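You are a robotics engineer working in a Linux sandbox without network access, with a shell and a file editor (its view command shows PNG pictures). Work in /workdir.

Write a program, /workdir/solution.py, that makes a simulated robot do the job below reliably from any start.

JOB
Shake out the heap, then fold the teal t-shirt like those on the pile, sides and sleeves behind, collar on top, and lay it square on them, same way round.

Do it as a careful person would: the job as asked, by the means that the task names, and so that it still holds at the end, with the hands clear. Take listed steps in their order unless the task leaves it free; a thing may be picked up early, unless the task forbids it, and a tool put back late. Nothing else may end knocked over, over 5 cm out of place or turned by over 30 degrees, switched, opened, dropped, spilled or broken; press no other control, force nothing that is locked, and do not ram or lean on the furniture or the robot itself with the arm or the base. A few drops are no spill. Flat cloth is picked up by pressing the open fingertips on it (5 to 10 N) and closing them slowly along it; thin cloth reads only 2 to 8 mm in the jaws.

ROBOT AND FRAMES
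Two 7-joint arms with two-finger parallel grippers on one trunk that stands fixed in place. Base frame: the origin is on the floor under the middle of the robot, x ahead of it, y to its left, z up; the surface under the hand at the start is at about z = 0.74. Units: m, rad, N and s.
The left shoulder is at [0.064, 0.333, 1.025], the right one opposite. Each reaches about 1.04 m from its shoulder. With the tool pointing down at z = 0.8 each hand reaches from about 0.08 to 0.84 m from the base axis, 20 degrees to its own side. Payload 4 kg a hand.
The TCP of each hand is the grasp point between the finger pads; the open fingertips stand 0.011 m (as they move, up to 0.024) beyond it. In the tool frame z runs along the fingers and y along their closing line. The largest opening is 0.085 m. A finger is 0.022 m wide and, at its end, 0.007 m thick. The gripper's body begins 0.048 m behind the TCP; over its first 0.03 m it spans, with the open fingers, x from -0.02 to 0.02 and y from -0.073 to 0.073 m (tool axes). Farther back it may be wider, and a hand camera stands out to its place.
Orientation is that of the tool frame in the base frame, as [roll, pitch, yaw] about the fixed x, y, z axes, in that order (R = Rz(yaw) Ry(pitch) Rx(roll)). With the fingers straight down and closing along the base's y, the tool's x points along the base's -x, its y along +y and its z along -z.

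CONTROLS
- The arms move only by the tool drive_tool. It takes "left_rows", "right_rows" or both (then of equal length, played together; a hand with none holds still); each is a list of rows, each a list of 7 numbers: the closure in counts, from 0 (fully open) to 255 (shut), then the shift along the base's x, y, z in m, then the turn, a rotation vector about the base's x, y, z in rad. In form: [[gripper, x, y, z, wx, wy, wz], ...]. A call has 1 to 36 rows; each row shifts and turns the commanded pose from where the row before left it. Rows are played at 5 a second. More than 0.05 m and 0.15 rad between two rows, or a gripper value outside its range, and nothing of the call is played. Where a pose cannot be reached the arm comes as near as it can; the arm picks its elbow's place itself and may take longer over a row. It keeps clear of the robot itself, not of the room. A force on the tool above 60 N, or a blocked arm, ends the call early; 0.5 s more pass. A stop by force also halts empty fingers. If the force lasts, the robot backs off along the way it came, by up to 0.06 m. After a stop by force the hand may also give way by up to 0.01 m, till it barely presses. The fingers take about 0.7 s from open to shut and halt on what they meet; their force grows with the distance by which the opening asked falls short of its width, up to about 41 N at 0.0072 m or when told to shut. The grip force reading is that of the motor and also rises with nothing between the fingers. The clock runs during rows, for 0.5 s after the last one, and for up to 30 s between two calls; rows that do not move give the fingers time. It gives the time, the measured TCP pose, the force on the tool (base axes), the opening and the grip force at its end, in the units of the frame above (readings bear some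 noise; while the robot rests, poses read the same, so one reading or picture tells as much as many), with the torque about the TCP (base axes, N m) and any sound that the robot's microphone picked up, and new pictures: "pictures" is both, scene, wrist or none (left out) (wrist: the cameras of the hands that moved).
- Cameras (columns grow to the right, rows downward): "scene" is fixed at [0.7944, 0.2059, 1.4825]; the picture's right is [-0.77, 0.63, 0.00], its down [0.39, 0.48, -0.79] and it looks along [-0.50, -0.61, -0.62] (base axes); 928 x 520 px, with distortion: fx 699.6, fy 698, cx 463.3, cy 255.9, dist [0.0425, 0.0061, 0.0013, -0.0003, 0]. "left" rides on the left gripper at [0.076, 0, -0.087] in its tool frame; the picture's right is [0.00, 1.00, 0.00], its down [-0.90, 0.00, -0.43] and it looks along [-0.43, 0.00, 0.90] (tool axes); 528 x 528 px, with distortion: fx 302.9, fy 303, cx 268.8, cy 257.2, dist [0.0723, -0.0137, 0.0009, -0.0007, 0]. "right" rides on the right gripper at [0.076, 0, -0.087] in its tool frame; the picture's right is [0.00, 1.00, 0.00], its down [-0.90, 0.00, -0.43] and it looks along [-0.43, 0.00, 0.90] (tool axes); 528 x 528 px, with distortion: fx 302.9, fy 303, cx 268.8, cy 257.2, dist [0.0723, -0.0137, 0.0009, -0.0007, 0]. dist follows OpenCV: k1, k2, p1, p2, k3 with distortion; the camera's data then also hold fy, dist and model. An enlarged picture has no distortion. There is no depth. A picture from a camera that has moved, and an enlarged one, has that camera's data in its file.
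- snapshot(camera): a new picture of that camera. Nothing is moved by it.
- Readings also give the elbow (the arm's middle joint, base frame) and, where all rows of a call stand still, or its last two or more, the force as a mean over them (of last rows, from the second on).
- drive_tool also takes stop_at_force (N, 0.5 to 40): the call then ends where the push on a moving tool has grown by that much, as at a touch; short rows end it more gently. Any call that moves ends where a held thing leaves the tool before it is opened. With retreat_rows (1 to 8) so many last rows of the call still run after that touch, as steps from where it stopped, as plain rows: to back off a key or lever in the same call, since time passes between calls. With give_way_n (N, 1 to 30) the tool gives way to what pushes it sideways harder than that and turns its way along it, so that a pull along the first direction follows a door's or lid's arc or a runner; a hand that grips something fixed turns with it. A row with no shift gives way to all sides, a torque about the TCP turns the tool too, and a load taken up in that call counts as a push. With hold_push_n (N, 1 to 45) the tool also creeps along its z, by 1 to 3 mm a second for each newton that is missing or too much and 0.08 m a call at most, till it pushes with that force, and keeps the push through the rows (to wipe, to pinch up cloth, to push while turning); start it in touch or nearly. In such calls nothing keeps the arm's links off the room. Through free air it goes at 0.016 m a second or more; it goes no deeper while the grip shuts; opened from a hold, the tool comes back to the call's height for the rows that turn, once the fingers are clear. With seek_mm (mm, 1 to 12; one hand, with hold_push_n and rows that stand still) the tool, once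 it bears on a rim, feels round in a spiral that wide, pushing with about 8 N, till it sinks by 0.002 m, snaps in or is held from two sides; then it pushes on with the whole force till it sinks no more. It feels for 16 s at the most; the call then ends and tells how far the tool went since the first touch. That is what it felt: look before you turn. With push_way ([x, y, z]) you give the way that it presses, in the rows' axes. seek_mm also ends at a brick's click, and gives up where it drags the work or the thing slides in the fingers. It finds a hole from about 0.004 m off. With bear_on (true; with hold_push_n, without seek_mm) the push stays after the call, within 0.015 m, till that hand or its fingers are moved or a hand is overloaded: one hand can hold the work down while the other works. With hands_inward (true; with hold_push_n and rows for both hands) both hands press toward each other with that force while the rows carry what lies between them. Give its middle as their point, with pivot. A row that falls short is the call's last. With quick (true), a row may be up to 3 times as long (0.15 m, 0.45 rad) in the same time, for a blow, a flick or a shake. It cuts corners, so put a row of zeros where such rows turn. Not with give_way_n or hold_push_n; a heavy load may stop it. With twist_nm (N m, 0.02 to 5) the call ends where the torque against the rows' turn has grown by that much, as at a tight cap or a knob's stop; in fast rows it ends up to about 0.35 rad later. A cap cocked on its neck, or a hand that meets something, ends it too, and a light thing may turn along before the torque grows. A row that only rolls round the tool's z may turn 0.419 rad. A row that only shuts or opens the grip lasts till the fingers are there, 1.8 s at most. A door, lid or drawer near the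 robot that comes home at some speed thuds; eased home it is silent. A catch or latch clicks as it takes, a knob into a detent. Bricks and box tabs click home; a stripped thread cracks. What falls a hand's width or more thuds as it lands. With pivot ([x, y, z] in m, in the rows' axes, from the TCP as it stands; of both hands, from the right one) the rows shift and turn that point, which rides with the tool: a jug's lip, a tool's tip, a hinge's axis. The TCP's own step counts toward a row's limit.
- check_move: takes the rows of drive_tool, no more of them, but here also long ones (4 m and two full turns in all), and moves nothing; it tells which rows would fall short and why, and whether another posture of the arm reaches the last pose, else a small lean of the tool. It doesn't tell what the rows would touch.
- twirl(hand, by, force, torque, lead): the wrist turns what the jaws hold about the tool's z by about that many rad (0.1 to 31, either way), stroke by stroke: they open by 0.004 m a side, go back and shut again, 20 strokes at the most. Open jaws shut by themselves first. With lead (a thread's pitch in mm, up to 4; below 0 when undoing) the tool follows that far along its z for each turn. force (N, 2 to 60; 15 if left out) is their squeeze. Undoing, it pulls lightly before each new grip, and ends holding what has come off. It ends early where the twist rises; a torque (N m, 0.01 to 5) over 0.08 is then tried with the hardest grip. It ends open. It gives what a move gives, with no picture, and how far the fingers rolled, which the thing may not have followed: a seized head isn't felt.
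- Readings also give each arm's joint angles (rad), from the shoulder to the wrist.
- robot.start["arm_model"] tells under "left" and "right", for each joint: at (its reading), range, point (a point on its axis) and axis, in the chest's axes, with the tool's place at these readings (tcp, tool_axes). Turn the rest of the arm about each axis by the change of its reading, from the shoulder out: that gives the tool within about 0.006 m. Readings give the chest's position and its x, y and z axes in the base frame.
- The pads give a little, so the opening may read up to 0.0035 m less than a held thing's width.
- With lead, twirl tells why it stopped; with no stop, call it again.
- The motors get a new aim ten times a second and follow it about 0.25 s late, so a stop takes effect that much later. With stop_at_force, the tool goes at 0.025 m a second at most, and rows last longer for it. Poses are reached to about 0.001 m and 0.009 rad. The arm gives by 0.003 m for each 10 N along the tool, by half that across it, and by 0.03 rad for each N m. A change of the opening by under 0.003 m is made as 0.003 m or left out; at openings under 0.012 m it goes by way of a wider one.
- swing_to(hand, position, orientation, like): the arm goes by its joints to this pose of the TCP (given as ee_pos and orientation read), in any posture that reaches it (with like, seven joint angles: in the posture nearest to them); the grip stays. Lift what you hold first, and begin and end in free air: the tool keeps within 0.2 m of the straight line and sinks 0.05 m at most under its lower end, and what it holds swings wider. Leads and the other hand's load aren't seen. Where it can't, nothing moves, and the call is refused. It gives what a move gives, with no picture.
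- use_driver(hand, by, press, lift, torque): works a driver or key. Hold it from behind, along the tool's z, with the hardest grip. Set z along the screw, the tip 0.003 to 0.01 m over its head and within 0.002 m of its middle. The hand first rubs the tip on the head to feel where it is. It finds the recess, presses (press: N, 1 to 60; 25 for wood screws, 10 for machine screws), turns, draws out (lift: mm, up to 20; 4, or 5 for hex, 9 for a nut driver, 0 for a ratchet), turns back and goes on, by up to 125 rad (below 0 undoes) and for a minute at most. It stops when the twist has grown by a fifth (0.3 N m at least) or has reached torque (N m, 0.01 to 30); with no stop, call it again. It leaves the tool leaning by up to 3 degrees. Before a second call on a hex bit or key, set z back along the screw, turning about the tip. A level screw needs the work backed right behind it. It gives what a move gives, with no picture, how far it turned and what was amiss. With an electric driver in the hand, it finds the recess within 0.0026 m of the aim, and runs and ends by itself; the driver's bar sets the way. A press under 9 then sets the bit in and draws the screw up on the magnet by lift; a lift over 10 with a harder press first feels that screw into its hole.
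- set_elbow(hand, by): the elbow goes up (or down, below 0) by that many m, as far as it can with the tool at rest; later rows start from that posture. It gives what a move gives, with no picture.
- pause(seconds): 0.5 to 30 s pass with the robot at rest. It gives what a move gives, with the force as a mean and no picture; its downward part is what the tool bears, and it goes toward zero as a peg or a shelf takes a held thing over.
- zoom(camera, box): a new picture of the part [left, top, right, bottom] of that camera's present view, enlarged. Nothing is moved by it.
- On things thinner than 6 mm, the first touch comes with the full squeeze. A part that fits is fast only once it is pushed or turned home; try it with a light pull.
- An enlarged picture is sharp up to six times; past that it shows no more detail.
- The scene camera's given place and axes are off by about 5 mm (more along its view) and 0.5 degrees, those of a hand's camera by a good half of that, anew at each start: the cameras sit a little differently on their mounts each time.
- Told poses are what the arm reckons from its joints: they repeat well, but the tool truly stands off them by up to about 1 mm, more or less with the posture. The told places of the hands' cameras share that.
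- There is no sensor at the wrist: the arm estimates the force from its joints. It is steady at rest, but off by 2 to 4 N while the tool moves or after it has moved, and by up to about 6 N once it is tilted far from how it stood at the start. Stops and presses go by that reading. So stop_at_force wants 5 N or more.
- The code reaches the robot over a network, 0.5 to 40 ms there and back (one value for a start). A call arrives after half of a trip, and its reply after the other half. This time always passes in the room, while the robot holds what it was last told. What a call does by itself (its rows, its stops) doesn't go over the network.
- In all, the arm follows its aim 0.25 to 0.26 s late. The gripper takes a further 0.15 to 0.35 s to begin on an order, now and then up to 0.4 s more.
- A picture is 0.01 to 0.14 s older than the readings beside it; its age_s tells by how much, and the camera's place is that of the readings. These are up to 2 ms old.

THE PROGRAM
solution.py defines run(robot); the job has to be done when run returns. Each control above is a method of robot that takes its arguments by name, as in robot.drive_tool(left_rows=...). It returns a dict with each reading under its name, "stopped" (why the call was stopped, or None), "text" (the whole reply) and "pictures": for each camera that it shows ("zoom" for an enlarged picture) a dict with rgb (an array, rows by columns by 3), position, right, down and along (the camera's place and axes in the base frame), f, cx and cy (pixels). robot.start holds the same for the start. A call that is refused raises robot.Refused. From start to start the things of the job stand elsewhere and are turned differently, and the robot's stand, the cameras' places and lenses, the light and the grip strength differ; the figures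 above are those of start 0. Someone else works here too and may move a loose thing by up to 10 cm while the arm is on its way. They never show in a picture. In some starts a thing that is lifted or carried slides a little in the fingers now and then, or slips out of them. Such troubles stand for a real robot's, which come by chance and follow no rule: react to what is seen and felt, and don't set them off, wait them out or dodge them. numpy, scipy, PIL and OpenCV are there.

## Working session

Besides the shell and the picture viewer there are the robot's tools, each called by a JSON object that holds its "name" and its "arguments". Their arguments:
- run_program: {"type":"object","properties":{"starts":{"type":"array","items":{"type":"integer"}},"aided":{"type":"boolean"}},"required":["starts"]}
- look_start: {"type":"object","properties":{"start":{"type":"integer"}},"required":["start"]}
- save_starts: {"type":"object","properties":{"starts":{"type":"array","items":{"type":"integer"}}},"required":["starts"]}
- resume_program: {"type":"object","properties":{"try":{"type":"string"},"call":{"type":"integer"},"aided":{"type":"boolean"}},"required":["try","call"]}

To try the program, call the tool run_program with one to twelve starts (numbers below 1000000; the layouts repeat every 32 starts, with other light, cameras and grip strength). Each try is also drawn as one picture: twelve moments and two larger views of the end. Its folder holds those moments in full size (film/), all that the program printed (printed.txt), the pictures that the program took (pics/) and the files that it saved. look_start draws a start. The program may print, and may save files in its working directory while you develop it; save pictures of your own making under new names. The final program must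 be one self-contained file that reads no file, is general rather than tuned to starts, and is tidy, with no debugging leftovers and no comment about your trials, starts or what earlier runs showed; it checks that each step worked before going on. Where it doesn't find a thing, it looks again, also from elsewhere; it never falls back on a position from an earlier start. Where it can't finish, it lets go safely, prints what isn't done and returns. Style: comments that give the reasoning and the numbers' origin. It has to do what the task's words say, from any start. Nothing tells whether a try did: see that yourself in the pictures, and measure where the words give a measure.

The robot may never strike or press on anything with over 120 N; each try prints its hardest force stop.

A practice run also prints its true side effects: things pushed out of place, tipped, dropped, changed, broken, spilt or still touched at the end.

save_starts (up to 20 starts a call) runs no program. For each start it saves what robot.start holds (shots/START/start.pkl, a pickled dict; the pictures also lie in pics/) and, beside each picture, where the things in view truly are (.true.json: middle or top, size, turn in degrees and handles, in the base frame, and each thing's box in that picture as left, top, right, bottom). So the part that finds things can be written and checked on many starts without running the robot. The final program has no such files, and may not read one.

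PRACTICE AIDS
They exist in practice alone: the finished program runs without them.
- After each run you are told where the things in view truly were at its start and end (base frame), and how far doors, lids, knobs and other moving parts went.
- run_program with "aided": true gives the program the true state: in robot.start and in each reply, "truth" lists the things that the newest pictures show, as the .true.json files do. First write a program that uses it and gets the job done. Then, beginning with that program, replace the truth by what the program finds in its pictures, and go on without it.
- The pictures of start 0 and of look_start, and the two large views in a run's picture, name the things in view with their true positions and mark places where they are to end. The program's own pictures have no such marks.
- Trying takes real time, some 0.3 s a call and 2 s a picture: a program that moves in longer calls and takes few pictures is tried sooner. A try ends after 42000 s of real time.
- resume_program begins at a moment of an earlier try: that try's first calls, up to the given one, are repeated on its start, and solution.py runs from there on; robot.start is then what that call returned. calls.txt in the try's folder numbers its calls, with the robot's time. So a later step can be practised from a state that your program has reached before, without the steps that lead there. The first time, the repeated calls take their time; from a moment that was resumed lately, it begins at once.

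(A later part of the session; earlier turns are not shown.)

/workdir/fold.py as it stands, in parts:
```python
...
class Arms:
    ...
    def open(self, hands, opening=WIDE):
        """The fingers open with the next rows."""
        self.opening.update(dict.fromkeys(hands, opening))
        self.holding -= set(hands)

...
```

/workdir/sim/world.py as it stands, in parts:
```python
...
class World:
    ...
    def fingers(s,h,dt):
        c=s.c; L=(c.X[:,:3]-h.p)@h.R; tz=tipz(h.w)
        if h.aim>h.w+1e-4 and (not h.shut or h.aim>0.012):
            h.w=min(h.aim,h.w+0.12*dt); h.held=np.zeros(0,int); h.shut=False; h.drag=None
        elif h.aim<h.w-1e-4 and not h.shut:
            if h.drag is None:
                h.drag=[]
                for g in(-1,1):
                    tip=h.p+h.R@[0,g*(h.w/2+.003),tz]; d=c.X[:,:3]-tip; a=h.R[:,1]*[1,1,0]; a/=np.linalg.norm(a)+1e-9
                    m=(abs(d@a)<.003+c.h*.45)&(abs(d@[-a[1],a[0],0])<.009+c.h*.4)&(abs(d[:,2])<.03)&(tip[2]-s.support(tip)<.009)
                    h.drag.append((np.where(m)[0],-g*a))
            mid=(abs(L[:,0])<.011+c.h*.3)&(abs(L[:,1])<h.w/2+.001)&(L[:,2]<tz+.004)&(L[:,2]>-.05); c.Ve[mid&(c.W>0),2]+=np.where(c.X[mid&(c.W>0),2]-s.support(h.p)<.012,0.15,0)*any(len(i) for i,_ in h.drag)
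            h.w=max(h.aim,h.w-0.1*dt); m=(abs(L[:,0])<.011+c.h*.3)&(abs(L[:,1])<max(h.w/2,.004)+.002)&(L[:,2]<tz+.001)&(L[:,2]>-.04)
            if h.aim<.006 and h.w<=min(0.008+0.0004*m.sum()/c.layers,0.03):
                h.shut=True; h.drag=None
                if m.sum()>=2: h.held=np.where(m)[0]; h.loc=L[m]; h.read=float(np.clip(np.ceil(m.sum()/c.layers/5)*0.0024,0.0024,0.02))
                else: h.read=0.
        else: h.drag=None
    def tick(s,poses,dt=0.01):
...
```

```bash
cd /workdir/sim; python - <<'E'
s=open('world.py').read()
s=s.replace("""                h.shut=True; h.drag=None
                if m.sum()>=2""","""                h.shut=True; h.drag=None
                if m.sum()<2:
                    D=np.linalg.norm(L-[0,0,tz],axis=1); j=D.argsort()[:2]; m=np.zeros(len(D),bool); m[j[D[j]<.022]]=True
                if m.sum()>=2""")
open('world.py','w').write(s)
E
(timeout 280 python tryit.py steps=4 c=.024 mu=.9 mus=.7 init=up 10 5; timeout 290 python tryit.py steps=5 c=.024 mu=.9 mus=.7 init=down 3 6) 2>&1 | cut -c1-170 | grep -v '^collar\|^sleeve fit -1'
```

```text
== 5 W-0.60 pile [0.47 0.2  0.02] t=73 box [-0.177 -0.149  0.001] [0.17  0.151 0.029]
spread at [  0.588  -0.224 -77.637]: seams [0.225 0.226] body 1.00 creased 0.000 sleeve 1.00
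  fold_across calls 9-23 t=38 cpu=15 
halved at [  0.462  -0.072 -19.808]: fold -0.089 seam 0.231 creased 0.000
  fold_onto_pile calls 29-43 t=65 cpu=35 
on the pile at [-0.015 -0.   ] -0.4: askew 0.016 creased 0.007 0.082 past [(5, 9), (9, 13), (-5, 1), (-22, -7)]
done

== 10 W-0.50 pile [0.52 0.26 0.05] t=84 box [-0.175 -0.152  0.   ] [0.171 0.151 0.04 ]
spread at [  0.64   -0.157 -77.553]: seams [0.225 0.226] body 1.00 creased 0.000 sleeve 1.00
  fold_across calls 9-23 t=37 cpu=14 
halved at [ 4.7500e-01 -8.0000e-03 -1.8051e+01]: fold -0.092 seam 0.230 creased 0.000
  fold_onto_pile calls 29-52 t=77 cpu=45 
on the pile at [-0.01 -0.01] 0.0: askew 0.014 creased 0.002 0.073 past [(1, 9), (9, 12), (-9, -5), (-18, -5)]
done

== 3 W-0.54 pile [ 0.42  0.21 -0.02] t=153 box [-0.184 -0.166 -0.005] [0.176 0.148 0.039]
  grasp calls 9-15 t=23 cpu=4 r[-0.31  0.5 ]±0.01
tip 0.350 behind
  trail calls 16-28 t=40 cpu=16 l[0.23 0.02]±0.00 r[-0.31  0.5 ]±0.01
  lay calls 29-35 t=50 cpu=24 l[0.23 0.02]±0.00 r[-0.31  0.5 ]±0.01
sleeve fit 1 [  0.45  -0.14 -45.55] agreement 0.78 off 0.008 overlap 0.98 ahead 0.119
side 1, print 0.00
  take_sleeve calls 36-46 t=61 cpu=29 l[0.23 0.02]±0.00 r[0.35 0.5 ]±0.00
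  lay calls 47-55 t=75 cpu=38 l[0.23 0.02]±0.00 r[0.35 0.5 ]±0.00
spread at [  0.602  -0.192 -79.26 ]: seams [0.226 0.228] body 1.00 creased 0.000 sleeve 1.00
  fold_across calls 63-77 t=106 cpu=52 
halved at [  0.465  -0.069 -19.586]: fold -0.098 seam 0.229 creased 0.000
  fold_onto_pile calls 83-106 t=146 cpu=84 
on the pile at [-0.011 -0.013] -3.4: askew 0.032 creased 0.005 0.075 past [(-8, 6), (19, 28), (-4, 11), (-23, -10)]
done

== 6 W-0.55 pile [ 0.46  0.18 -0.14] t=276 box [-0.192 -0.154 -0.01 ] [0.179 0.153 0.031]
  grasp calls 9-15 t=23 cpu=4 r[-0.35  0.48]±0.00
tip 0.418 behind
  trail calls 16-29 t=42 cpu=19 l[0.22 0.01]±0.01 r[-0.35  0.48]±0.00
  lay calls 30-36 t=52 cpu=29 l[0.22 0.01]±0.01 r[-0.35  0.48]±0.00
sleeve fit 1 [  0.47  -0.13 -43.26] agreement 0.80 off 0.014 overlap 0.98 ahead 0.134
side 1, print 0.00
  take_sleeve calls 37-47 t=64 cpu=33 l[0.22 0.01]±0.01 r[0.35 0.49]±0.01
  lay calls 48-56 t=77 cpu=43 l[0.22 0.01]±0.01 r[0.35 0.49]±0.01
  grasp calls 64-69 t=94 cpu=48 r[-0.35  0.48]±0.00
tip 0.429 behind
  trail calls 70-83 t=113 cpu=61 l[0.2  0.01]±0.02 r[-0.35  0.48]±0.00
  lay calls 84-90 t=123 cpu=69 l[0.2  0.01]±0.02 r[-0.35  0.48]±0.00
sleeve fit 1 [  0.47  -0.12 -43.24] agreement 0.84 off 0.013 overlap 0.99 ahead 0.131
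side 1, print 0.00
  take_sleeve calls 91-101 t=134 cpu=73 l[0.2  0.01]±0.02 r[0.35 0.49]±0.01
  lay calls 102-110 t=148 cpu=83 l[0.2  0.01]±0.02 r[0.35 0.49]±0.01
  grasp calls 118-123 t=164 cpu=88 r[-0.35  0.48]±0.00
tip 0.456 behind
  trail calls 124-136 t=181 cpu=101 l[0.22 0.01]±0.01 r[-0.35  0.48]±0.00
  lay calls 137-143 t=192 cpu=108 l[0.22 0.01]±0.01 r[-0.35  0.48]±0.00
sleeve fit 1 [  0.47  -0.13 -43.33] agreement 0.81 off 0.012 overlap 0.98 ahead 0.132
side 1, print 0.00
  take_sleeve calls 144-154 t=203 cpu=113 l[0.22 0.01]±0.01 r[0.35 0.49]±0.01
  lay calls 155-163 t=216 cpu=122 l[0.22 0.01]±0.01 r[0.35 0.49]±0.01
spread at [  0.589  -0.206 -76.962]: seams [0.229 0.226] body 1.00 creased 0.001 sleeve 1.00
  fold_across calls 171-185 t=248 cpu=136 
halved at [  0.48   -0.086 -20.194]: fold -0.113 seam 0.229 creased 0.000
  fold_onto_pile calls 191-205 t=276 cpu=154 
```

```bash
cd /workdir; diff fold.py v/fold_017.py && echo same; cat solution.py; ls /tmp/fake6 | head; ls runs | tail -2
```

```text
same
import sys; sys.path.insert(0,'/workdir')
import devrun
def run(robot):
    devrun.run(robot,19000)
calls.txt
film.pkl
log.pkl
log.txt
warn.txt
016_start98
016_start99
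```

View /workdir/v/a.png

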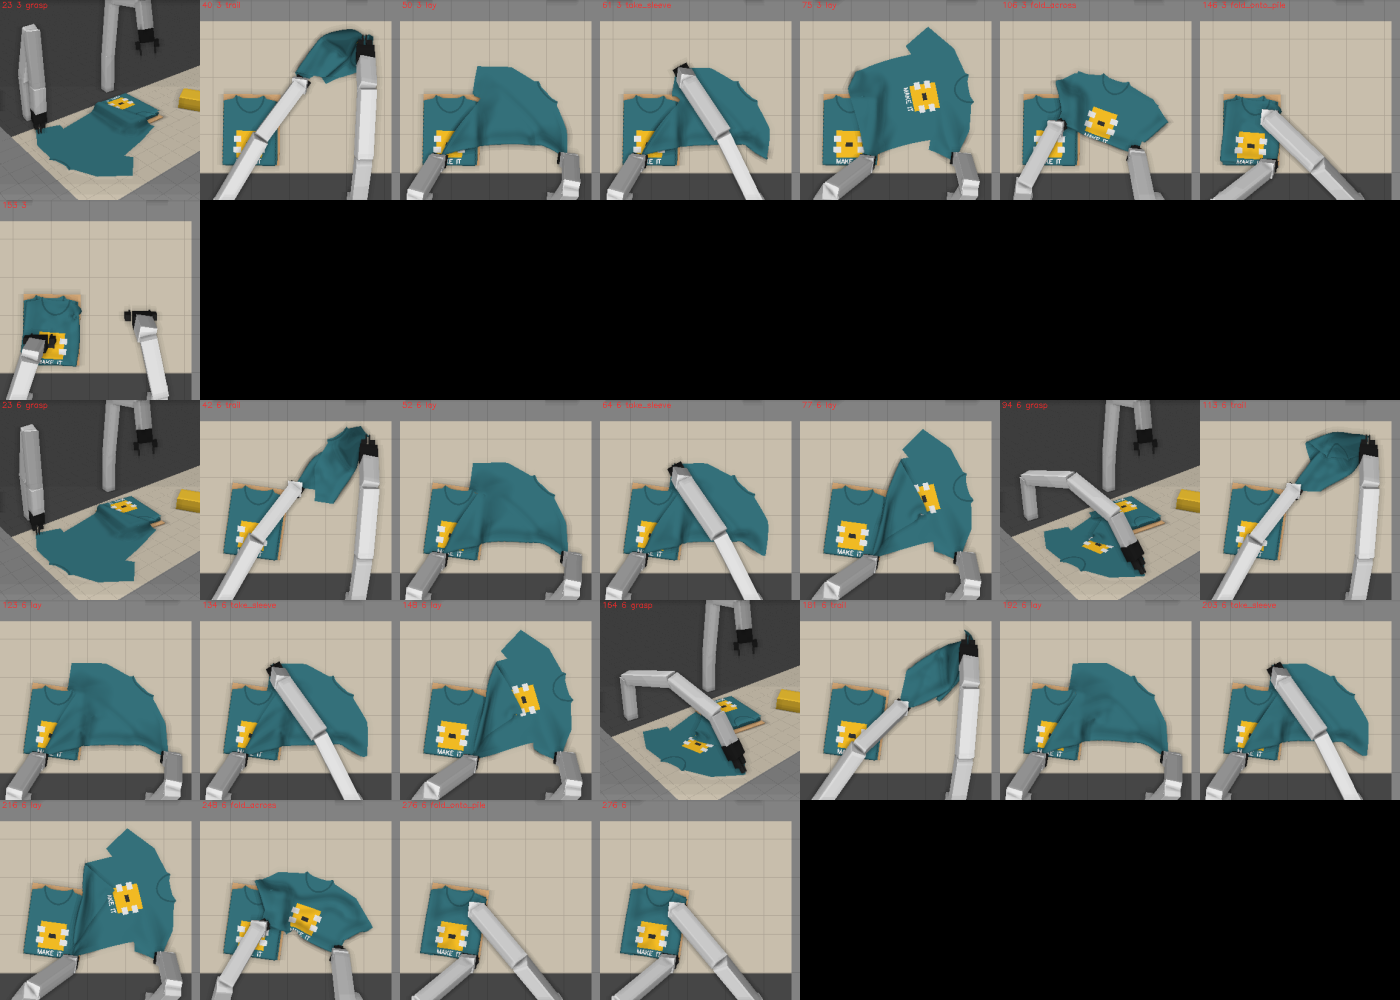

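```bash
cd /workdir; ls; cat solution.py; diff fold.py v/fold_017.py && echo same; wc -l fold.py devrun.py; cat devrun.py
```

```text
__pycache__
dev.py
devrun.py
dry.py
exp1.py
exp2.py
exp3.py
fold.py
logbot.py
pics
runs
shots
sim
solution.py
start0
tools
v
import sys; sys.path.insert(0,'/workdir')
import devrun
def run(robot):
    devrun.run(robot,19000)
same
 1063 fold.py
   43 devrun.py
 1106 total
"""development only: run fold.py with logging and inspection pictures"""
import sys; sys.path.insert(0,'/workdir')
import numpy as np, traceback, shutil, time
import fold, logbot
from logbot import log
fold.print=log
def zoom(job,xyz,half=.26):
    pic=job.arms.robot.start['pictures']['scene']; P=np.array(xyz)+half*np.array([[1,1,0],[1,-1,0],[-1,1,0],[-1,-1,0]])*.8
    u,v=fold.project(pic,P); H,W=pic['rgb'].shape[:2]
    box=[int(max(u.min(),0)),int(max(v.min(),0)),int(min(u.max(),W)),int(min(v.max(),H))]
    if box[2]-box[0]>30 and box[3]-box[1]>30:
        try: job.arms.robot.zoom(camera='scene',box=box)
        except job.arms.robot.Refused: pass
def inspect(job):
    a=job.arms; p=job.pile; m=fold.placed(p,(.06,0)); zoom(job,[*m,.8])
    a.move({'left':[fold.spot(m+[-.03,0],1.08,0,15)],'right':[a.facing('right',m+[0,-.42],.98,0)]},.4); a.photo('left')
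    a.move({'right':[fold.spot(m+[0,-.33],.92,-90,0)]},.4); a.photo('right')
    a.move({'left':[fold.spot(m+[.27,0],.97,0,0)]},.4); a.photo('left')
    a.move({'left':[fold.spot(m+[0.05,.3],1.0,90,0)]},.4); a.photo('left')
class Again(fold.Job):
    """inspects every finished fold, then folds again whatever the verdict"""
    def flaw(s):
        r=fold.Job.flaw(s); log('FLAW',r)
        if not s.on_pile: return r
        R=s.arms.robot; R.limit+=200; inspect(s)
        if time.time()-R.t0>R.limit-4500: raise logbot.Abort('no time for another')
        s.look(); return r or 'practice'
    forced=False
    def squared_up(s,view,pose):
        r=fold.Job.squared_up(s,view,pose)
        if not s.forced and int(s.pile[0]*1e4)%6==0: s.forced=True; log('FORCED take_collar; gate said',r); return None
        return r
    total=0
    def time_used(s):
        s.total+=s.setbacks>0
        if s.total>5 and time.time()-s.arms.robot.t0<7000: raise logbot.Abort('too many setbacks')
        return fold.Job.time_used(s)
def run(robot,limit,**const):
    shutil.copy('/workdir/fold.py','fold_used.txt'); log('variant',const)
    for k,v in const.items(): assert hasattr(fold,k); setattr(fold,k,v)
    R=logbot.Logged(robot,limit); job=Again(R)
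    try: job.run()
    except (Exception,logbot.Abort): log(traceback.format_exc())
```

```bash
cd /workdir; sed -n 1,420p fold.py
```

```text
"""Shake out a heaped t-shirt, fold it like those on the pile and lay it on them.

Opening.  Whatever point of a shirt is held, the cloth that hangs lowest is a hem
corner or a sleeve, and from either of those it is the other one across the
diagonal.  So the hands take the lowest tip in turn; the tip is first trailed onto
the table, where one picture gives its place.  Laid down from the diagonal, the shirt
shows the sleeve above the held hem corner, and from those two it hangs flat.

Folding.  Cloth that is lifted along a line falls into a fold on that line.  The
shirt is lifted by the cross fold, which puts the hem behind, and then by one side
fold, which puts that side and sleeve behind.  The other side goes under as the shirt
is lowered onto the pile in a zigzag.

Whenever the hands are empty they look at the shirt from above, and what they see
decides the next step, so a step that fails is done again from wherever it left off.

Lengths are in m and angles in degrees.  A garment's own axes are x towards its collar
and y to the left of that, seen from above.
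"""
import time

import cv2
import numpy as np
from scipy.optimize import least_squares
from scipy.spatial.transform import Rotation

HANDS = ('left', 'right')
OTHER = {'left': 'right', 'right': 'left'}
TABLE = 0.74
PILE_TOP = TABLE + 0.044        # a board of 0.006 and two shirts of 0.019 each

# The arm's links, from its model.  Poses are planned for the fingertips, where the
# cloth leaves the hand; they stand 0.011 to 0.024 beyond the TCP.
UPPER_ARM, FOREARM, WRIST_TO_TCP, TCP_TO_TIP = 0.42, 0.314, 0.309, 0.022
WIDE = 0.085
MOST_ROWS = 6                   # in short calls a lost grip is noticed soon, and none is broken off as too slow
EMPTY = 0.0011                  # empty jaws read up to 0.0008, a single pinch of jersey 0.0014


def mirrored(half):
    half = np.array(half, float)
    return np.vstack([half, half[::-1] * [1, -1]])


# Outlines measured in pictures from above, with the middle of the print as origin.
HEM, SEAM, COLLAR = -0.405, 0.23, 0.252
CROSS_FOLD, SIDE_FOLD = -0.105, 0.137
FOLD_EDGE = CROSS_FOLD - 0.012  # the loop of a fold bulges past the line that was held
SHOULDER = (0.202, 0.222)
NECK = [(0.235, 0.085), (COLLAR, 0.072), (0.238, 0.04)]
SLEEVE_TIP = (0.085, 0.36)
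SLEEVE = [(-0.03, SEAM), (-0.048, 0.278), SLEEVE_TIP]
SHIRT = mirrored([(HEM, SEAM), *SLEEVE, SHOULDER, *NECK])
NECKLINE = mirrored([(0.222, 0.14), *NECK])
FOLDED = mirrored([(-0.109, 0.138), (0.216, 0.138), (0.228, 0.085), (0.242, 0.072), (0.23, 0.04)])
PRINT_AREA = 0.0141             # its yellow part, in square metres
DIAGONAL = 0.77                 # from a hem corner to the far sleeve
FROM_COLLAR = 0.71              # from one side of the collar to the far hem corner
FROM_INSIDE = 0.56              # from a point within the outline to the farthest corner, roughly

# A hanging corner stands out of the pleats above it by only 0.015 to 0.03, and a finger is 0.022 wide.
TIP_INSET = 0.01
# Openings for a pinch: the wider, the more layers it gathers.
TIP_OPENING, SEAM_OPENING, FOLD_OPENING = 0.035, 0.05, 0.055
PUSH = 9                        # N, within the 5 to 10 that pick up flat cloth
# Hem corner and sleeve tip are 0.51 apart, less what both grips take up.  Pulled wider the armpit
# opens and throws a ridge across the chest; held closer the collar end flops over.
SIDE_SPAN = 0.46
# A hanging shirt lands about this far behind the hands, so they go that much past a fold.
OVERLAY = 0.05
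# The collar's direction when spread (as the held side lies along y) and when halved.
SPREAD_TURN, HALVED_TURN = -75, -20
TIME_ALLOWED = 42000            # s of real time, after which a try is ended


class Setback(Exception):
    """A step did not work; the job goes on from whatever state that leaves."""


def band(back, front, half_width):
    """A rectangle across the garment."""
    return mirrored([(back, half_width), (front, half_width)])


def heading(angle):
    return np.array([np.cos(np.radians(angle)), np.sin(np.radians(angle))])


def bearing(vector):
    return np.degrees(np.arctan2(vector[1], vector[0]))


def wrapped(angle):
    return (angle + 180) % 360 - 180


def placed(pose, points):
    """Points in a garment's own axes, for the garment at pose (x, y, angle)."""
    c, s = heading(pose[2])
    return np.asarray(points, float) @ [[c, s], [-s, c]] + pose[:2]


def own(pose, points):
    """The inverse of placed."""
    c, s = heading(pose[2])
    return (np.asarray(points, float) - pose[:2]) @ [[c, -s], [s, c]]


# ------------------------------------------------------------------------ vision

CELL = 0.0025
ORIGIN = np.array([0.1, -0.85])
GRID = np.stack(np.meshgrid(np.arange(400), np.arange(600), indexing='ij'), -1) * CELL + ORIGIN


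def project(picture, points):
    """The pixels of base frame points."""
    p = points - np.asarray(picture['position'])
    depth = p @ picture['along']
    x, y = (p @ picture[axis] / np.maximum(depth, 1e-3) for axis in ('right', 'down'))
    x, y = np.clip(x, -1.6, 1.6), np.clip(y, -1.6, 1.6)     # the lens model ends there
    k1, k2, p1, p2, k3 = picture.get('dist', np.zeros(5))
    r2 = x * x + y * y
    gain = 1 + r2 * (k1 + r2 * (k2 + r2 * k3))
    u = (x * gain + 2 * p1 * x * y + p2 * (r2 + 2 * x * x)) * picture['f'] + picture['cx']
    v = (y * gain + 2 * p2 * x * y + p1 * (r2 + 2 * y * y)) * picture.get('fy', picture['f']) + picture['cy']
    return u.astype(np.float32), v.astype(np.float32)


def disc(radius):
    return cv2.getStructuringElement(cv2.MORPH_ELLIPSE, (2 * round(radius / CELL) + 1,) * 2)


def area_of(outline, margin=0.0):
    """The cells that an outline covers, grown or shrunk by a margin."""
    cells = np.zeros(GRID.shape[:2], np.uint8)
    corners = (np.asarray(outline) - ORIGIN)[:, ::-1] / CELL
    cv2.fillPoly(cells, [np.round(corners).astype(np.int32)], 1)
    return (cv2.dilate if margin > 0 else cv2.erode)(cells, disc(abs(margin))) > 0


def blobs(cells, least):
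    """The connected parts of at least that area, the largest first."""
    count, labels, stats, _ = cv2.connectedComponentsWithStats(cells.astype(np.uint8))
    sizes = stats[:, cv2.CC_STAT_AREA] * CELL ** 2
    return [labels == i for i in sorted(range(1, count), key=lambda i: -sizes[i]) if sizes[i] >= least]


def sample(image, points):
    """Values of a map at points between its cells."""
    at = np.clip((np.asarray(points) - ORIGIN) / CELL, 0, np.array(image.shape) - 1.001)
    i, j = at.astype(int).T
    a, b = (at % 1).T
    return ((image[i, j] * (1 - b) + image[i, j + 1] * b) * (1 - a)
            + (image[i + 1, j] * (1 - b) + image[i + 1, j + 1] * b) * a)


def along_edges(outline, step=0.008):
    return np.vstack([np.linspace(a, b, max(1, round(np.linalg.norm(b - a) / step)), endpoint=False)
                      for a, b in zip(outline, np.roll(outline, -1, 0))])


def is_teal(rgb):
    """Red over the other two is 0.45 to 0.7 in the teal cloth, over 0.85 elsewhere."""
    red, others = rgb[..., 0], (rgb[..., 1] + rgb[..., 2]) / 2
    return (red < 0.78 * others) & (others > red + 8)


def dark_lines(rgb):
    """Where plain cloth is 8 % darker than the 0.012 around it.  The knit's stripes make only 3 %."""
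    plain = cv2.erode(is_teal(rgb).astype(np.float32), disc(0.0075))
    light = np.log(rgb[..., 1] + rgb[..., 2]) * plain
    fine, broad = (cv2.GaussianBlur(light, (0, 0), cells) / (cv2.GaussianBlur(plain, (0, 0), cells) + 1e-6)
                   for cells in (1, 5))
    return (fine - broad) * plain < -0.08


class Photo:
    """A picture from an open hand, with what is needed to leave the robot out of it."""

    def __init__(self, picture, other_arm):
        self.picture = picture
        self.eye = np.asarray(picture['position'])
        self.other_arm = other_arm      # as balls: (middle, radius)
        rgb = cv2.GaussianBlur(np.asarray(picture['rgb'], np.float32), (0, 0), 0.8) + 1
        v, u = np.indices(rgb.shape[:2])
        u, v = (u - picture['cx']) / picture['f'], (v - picture['cy']) / picture['f']
        # The open fingers reach into the picture's lower corners, the palm into its bottom.
        clear = ~((v > 0.11) & (abs(u) > 0.31) | (v > 0.55))
        self.clear = clear.astype(np.uint8)
        # Table and walls are near grey, so they give the colour cast.
        grey = clear & (rgb.min(2) > 0.62 * rgb.max(2)) & (rgb.min(2) > 60)
        cast = np.median(rgb[grey], 0) if grey.sum() > 2000 else np.ones(3)
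        self.rgb = rgb / (cast / cast.mean()).astype(np.float32)


class TopView:
    """The photos merged into a map of the level plane at one height."""

    def __init__(self, photos, height):
        plane = np.dstack([GRID, np.full(GRID.shape[:2], height)])
        best = np.zeros(GRID.shape[:2])
        self.rgb = np.ones(plane.shape, np.float32)
        self.creases = np.zeros(best.shape, bool)
        for photo in photos:
            u, v = project(photo.picture, plane)
            ray = plane - photo.eye
            ray /= np.linalg.norm(ray, axis=2, keepdims=True)
            # The steepest view counts, since it shifts raised cloth the least.
            steep = -ray[..., 2] * cv2.remap(photo.clear, u, v, cv2.INTER_NEAREST)
            for middle, radius in photo.other_arm:
                offset = middle - photo.eye
                steep[ray @ offset > np.sqrt(max(offset @ offset - radius ** 2, 0))] = 0
            seen = cv2.remap(photo.rgb, u, v, cv2.INTER_LINEAR, borderMode=cv2.BORDER_REPLICATE)
            self.rgb[steep > best] = seen[steep > best]
            self.creases[steep > best] = dark_lines(seen)[steep > best]
            best = np.maximum(best, steep)
        self.known = best > 0.5
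        red, green, blue = self.rgb.transpose(2, 0, 1)
        teal = cv2.morphologyEx((self.known & is_teal(self.rgb)).astype(np.uint8), cv2.MORPH_OPEN, disc(CELL)) > 0
        # Yellow with cloth round it is the print; the white parts of that are holes to fill.
        yellow = self.known & (blue < 0.66 * green) & (red > green) & (red > 60)
        self.print = np.zeros_like(teal)
        for blob in blobs(yellow, 0.0004):
            rim = (cv2.dilate(blob.astype(np.uint8), disc(0.015)) > 0) & ~blob & self.known
            if teal[rim].mean() > 0.3:
                self.print |= blob
        cloth = cv2.morphologyEx((teal | self.print).astype(np.uint8), cv2.MORPH_CLOSE, disc(0.005))
        contours, _ = cv2.findContours(cloth, cv2.RETR_EXTERNAL, cv2.CHAIN_APPROX_SIMPLE)
        self.cloth = (cv2.drawContours(cloth, contours, -1, 1, -1) > 0) & self.known

    def hide(self, cells):
        self.known = self.known & ~cells
        self.cloth = self.cloth & ~cells
        self.print = self.print & ~cells
        return self

    def matcher(self, outline):
        """A function that tells for a pose which points of an outline are in view, and how far from an edge."""
        bare = cv2.dilate((self.known & ~self.cloth).astype(np.uint8), disc(CELL)) > 0
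        gap = cv2.distanceTransform((~(self.cloth & bare)).astype(np.uint8), cv2.DIST_L2, 5) * CELL
        known = cv2.erode(self.known.astype(np.uint8), disc(0.005)).astype(np.float32)
        points = along_edges(outline)
        return lambda pose: [sample(image, placed(np.asarray(pose), points)) for image in (known, gap)]

    def agreement(self, outline, pose, within=0.008, match=None):
        """The share of an outline that lies on the cloth's edges.  What can't be seen counts a little against it."""
        seen, gap = (match or self.matcher(outline))(pose)
        return (seen * np.clip(1.5 - gap / within, 0, 1)).sum() / (seen.sum() + 15)

    def fit(self, outline, guesses):
        """The pose that lays an outline on the cloth's edges, and its agreement."""
        match = self.matcher(outline)
        pose = np.array(max(guesses, key=lambda guess: self.agreement(outline, guess, 0.02, match)), float)
        for scale in (0.015, 0.004):
            seen = match(pose)[0] > 0.5
            if seen.sum() > 10:
                pose = least_squares(lambda p: match(p)[1][seen], pose, loss='cauchy', f_scale=scale,
                                     x_scale=[0.01, 0.01, 3], max_nfev=40).x
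        return pose, self.agreement(outline, pose, match=match)

    def shows_print(self):
        return self.print.sum() * CELL ** 2 > 0.1 * PRINT_AREA

    def prints(self, turn):
        """The poses of the prints that show nearly whole.  A print is square, so its angle is the one nearest turn."""
        poses = []
        for blob in blobs(cv2.morphologyEx(self.print.astype(np.uint8), cv2.MORPH_CLOSE, disc(0.005)), 0.85 * PRINT_AREA):
            square = GRID[area_of(cv2.convexHull(GRID[blob].astype(np.float32))[:, 0])]
            # Raised to the fourth power, the corners all point one way.
            corners = (((square - square.mean(0)) @ [1, 1j]) ** 4).sum()
            poses.append(np.append(square.mean(0), turn + wrapped(np.angle(-corners, deg=True) - 4 * turn) / 4))
        return poses

    def collar(self, pose):
        """The collar's middle in the shirt's own axes, if its edge shows intact.  An intact neckline
        agrees with the outline by 0.74 or more, a rumpled one by 0.65 or less."""
        guesses = [(*placed(pose, (x, y)), pose[2]) for x in np.linspace(-0.03, 0.015, 4)
                   for y in np.linspace(-0.04, 0.04, 9)]
        # There and back again makes a closed outline of the open line.
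        fitted, agreement = self.fit(np.vstack([NECKLINE, NECKLINE[-2:0:-1]]), guesses)
        print(f'collar {own(pose, placed(fitted, (NECK[-1][0], 0))).round(3)} {agreement:.2f}')  # DEV
        return own(pose, placed(fitted, (NECK[-1][0], 0))) if agreement > 0.7 else None

    def clearance(self):
        """How far each cell lies from bare table."""
        return cv2.distanceTransform((self.cloth | ~self.known).astype(np.uint8), cv2.DIST_L2, 5) * CELL

    def share(self, cells, outline):
        """The share of the visible area inside an outline that these cells take up."""
        inside = area_of(outline, -0.008) & self.known
        return cells[inside].sum() / max(inside.sum(), 1)

    def covered(self, outline):
        return self.share(self.cloth, outline)

    def creased(self, outline):
        return self.share(self.creases, outline)

    def extent(self, start, angle):
        """How far the cloth reaches from a point in a direction, looking no farther than 0.3."""
        steps = np.arange(0, 0.3, CELL / 2)
        return steps[sample(self.cloth, start + np.outer(steps, heading(angle))) > 0.5].max(initial=0)


def find_pile(photos, before):
    """The pose of the pile's top shirt.  Where it is hidden or has not clearly moved, the pose from before."""
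    view = TopView(photos, PILE_TOP)
    for pose in view.prints(0):
        # The print gives the pose, since the lower shirt blurs the outline; that tells where the collar is.
        agreement, pose = max((view.agreement(FOLDED, pose + [0, 0, turn], 0.012), (*pose[:2], pose[2] + turn))
                              for turn in (0, 90, 180, -90))
        whole = view.known[area_of(placed(pose, band(-0.075, 0.075, 0.075)))].all()
        moved = before is None or (np.hypot(*(pose - before)[:2]) < 0.13
                                   and agreement > view.agreement(FOLDED, before, 0.012) + 0.04)
        if whole and moved and agreement > 0.6:
            return np.array(pose)
    return before


def find_wall(photo, pile):
    """The y of the wall on the right: the longest straight step in colour that runs along x."""
    view = TopView([photo], TABLE)
    view.hide(cv2.dilate(view.cloth.astype(np.uint8), disc(0.03)) > 0)
    colour = cv2.GaussianBlur(np.log(view.rgb), (0, 0), 1)
    usable = cv2.erode(view.known.astype(np.uint8), disc(0.015)) > 0
    usable &= (abs(GRID[..., 0] - pile[0] - 0.25) < 0.3) & (abs(GRID[..., 1] - pile[1] + 0.7) < 0.17)
    # Shadows change the brightness gradually and leave the tint, so the tint weighs more.
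    step = np.roll(colour, 2, 1) - np.roll(colour, -2, 1)
    step = np.dstack([step.mean(2), 4 * (step[..., 0] - step[..., 2])]) * usable[..., None]
    strength = np.linalg.norm(step.sum(0), axis=1) / (usable.sum(0) + 30)
    return GRID[0, strength.argmax(), 1] if strength.max() > 0.04 else None


# ------------------------------------------------------------------------ motion

def spot(xy, z, yaw, tilt=0.0):
    """A waypoint: the fingertips' place, the camera's side, and the outward tilt that is wanted."""
    return np.array([xy[0], xy[1], z, yaw, tilt], float)


class Arms:
    """Moves the hands along waypoints and watches what they hold."""

    def __init__(self, robot):
        self.robot = robot
        self.state = dict(robot.start)
        chest = np.array(self.state['chest position'])
        self.shoulder = {hand: chest + self.state['arm_model'][hand]['point'][1] for hand in HANDS}
        self.opening = dict.fromkeys(HANDS, WIDE)
        self.holding = set()
        self.at = {}

    def call(self, name, **arguments):
        try:
            reply = getattr(self.robot, name)(**arguments)
        except self.robot.Refused as refusal:
            reply = dict(self.robot.pause(seconds=0.5), stopped=f'refused: {refusal}')
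        self.state.update(reply)
        return reply

    def tcp(self, hand):
        return np.array(self.state[hand + '_ee_pos']), Rotation.from_euler('xyz', self.state[hand + '_orientation'])

    def tip(self, hand):
        position, turn = self.tcp(hand)
        return position + turn.apply([0, 0, TCP_TO_TIP])

    def outward(self, hand, xy):
        return bearing(np.asarray(xy) - self.shoulder[hand][:2])

    def facing(self, hand, xy, z, tilt=0.0):
        """A waypoint with the camera on the far side, where the wrist is in the middle of its range."""
        return spot(xy, z, self.outward(hand, xy), tilt)

    def pose(self, hand, point):
        """The TCP pose for a waypoint.  The tool tilts in the arm's plane, as little as the joints allow."""
        offset = point[:3] - self.shoulder[hand]
        tilt = np.radians(np.arange(-25, 95, 0.25))
        out = np.hypot(*offset[:2]) - (WRIST_TO_TCP + TCP_TO_TIP) * np.sin(tilt)
        up = offset[2] + (WRIST_TO_TCP + TCP_TO_TIP) * np.cos(tilt)
        span = np.hypot(out, up)
        forearm = np.arctan2(out, up) + np.arccos(
            np.clip((span ** 2 + FOREARM ** 2 - UPPER_ARM ** 2) / (2 * span * FOREARM), -1, 1))
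        # The elbow allows spans from 0.24 to 0.73 and the wrist bends by 2.04 rad; keep some reserve.
        beyond = (np.maximum(span - 0.70, 0) + np.maximum(0.26 - span, 0)
                  + 0.2 * np.maximum(np.pi - tilt - forearm - 1.92, 0))
        tilt = tilt[np.argmin(100 * beyond + abs(tilt - np.radians(point[4])))]
        axis = np.append(heading(bearing(offset) - 90), 0)
        turn = Rotation.from_rotvec(axis * tilt) * Rotation.from_euler('xz', [180, point[3]], degrees=True)
        return point[:3] - turn.apply([0, 0, TCP_TO_TIP]), turn

    def row(self, hand, shift=(0, 0, 0), turn=(0, 0, 0)):
        return [float(value) for value in (255 * max(1 - self.opening[hand] / WIDE, 0), *shift, *turn)]

    def rows(self, hand, points):
        """The rows that lead from where the hand stands through these waypoints."""
        poses = [self.tcp(hand)] + [self.pose(hand, point) for point in points]
        return [self.row(hand, q - p, (s * r.inv()).as_rotvec()) for (p, r), (q, s) in zip(poses, poses[1:])]

    def drive(self, rows, **options):
        return self.call('drive_tool', **{hand + '_rows': rows[hand] for hand in rows}, **options)

    def check_hold(self):
        lost = {hand for hand in self.holding if self.state[hand + '_width'] < EMPTY}
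        self.holding -= lost
        if lost:
            raise Setback('no cloth in the %s hand' % ' and '.join(sorted(lost)))

    def move(self, paths, speed=0.25):
        """Take each hand through its waypoints; the hands reach their nth waypoints together."""
        track = {hand: [self.at[hand]] for hand in paths}
        for leg in range(max(map(len, paths.values()))):
            ends = {hand: (track[hand][-1], path[min(leg, len(path) - 1)]) for hand, path in paths.items()}
            length = max(np.linalg.norm((b - a)[:3]) for a, b in ends.values())
            for count in range(int(length / (0.2 * speed) + 1), 80):
                points = {hand: np.linspace(a, b, count + 1) for hand, (a, b) in ends.items()}
                turns = [Rotation.concatenate([self.pose(hand, p)[1] for p in points[hand]]) for hand in paths]
                if max((turn[1:] * turn[:-1].inv()).magnitude().max() for turn in turns) < 0.28:
                    break
```

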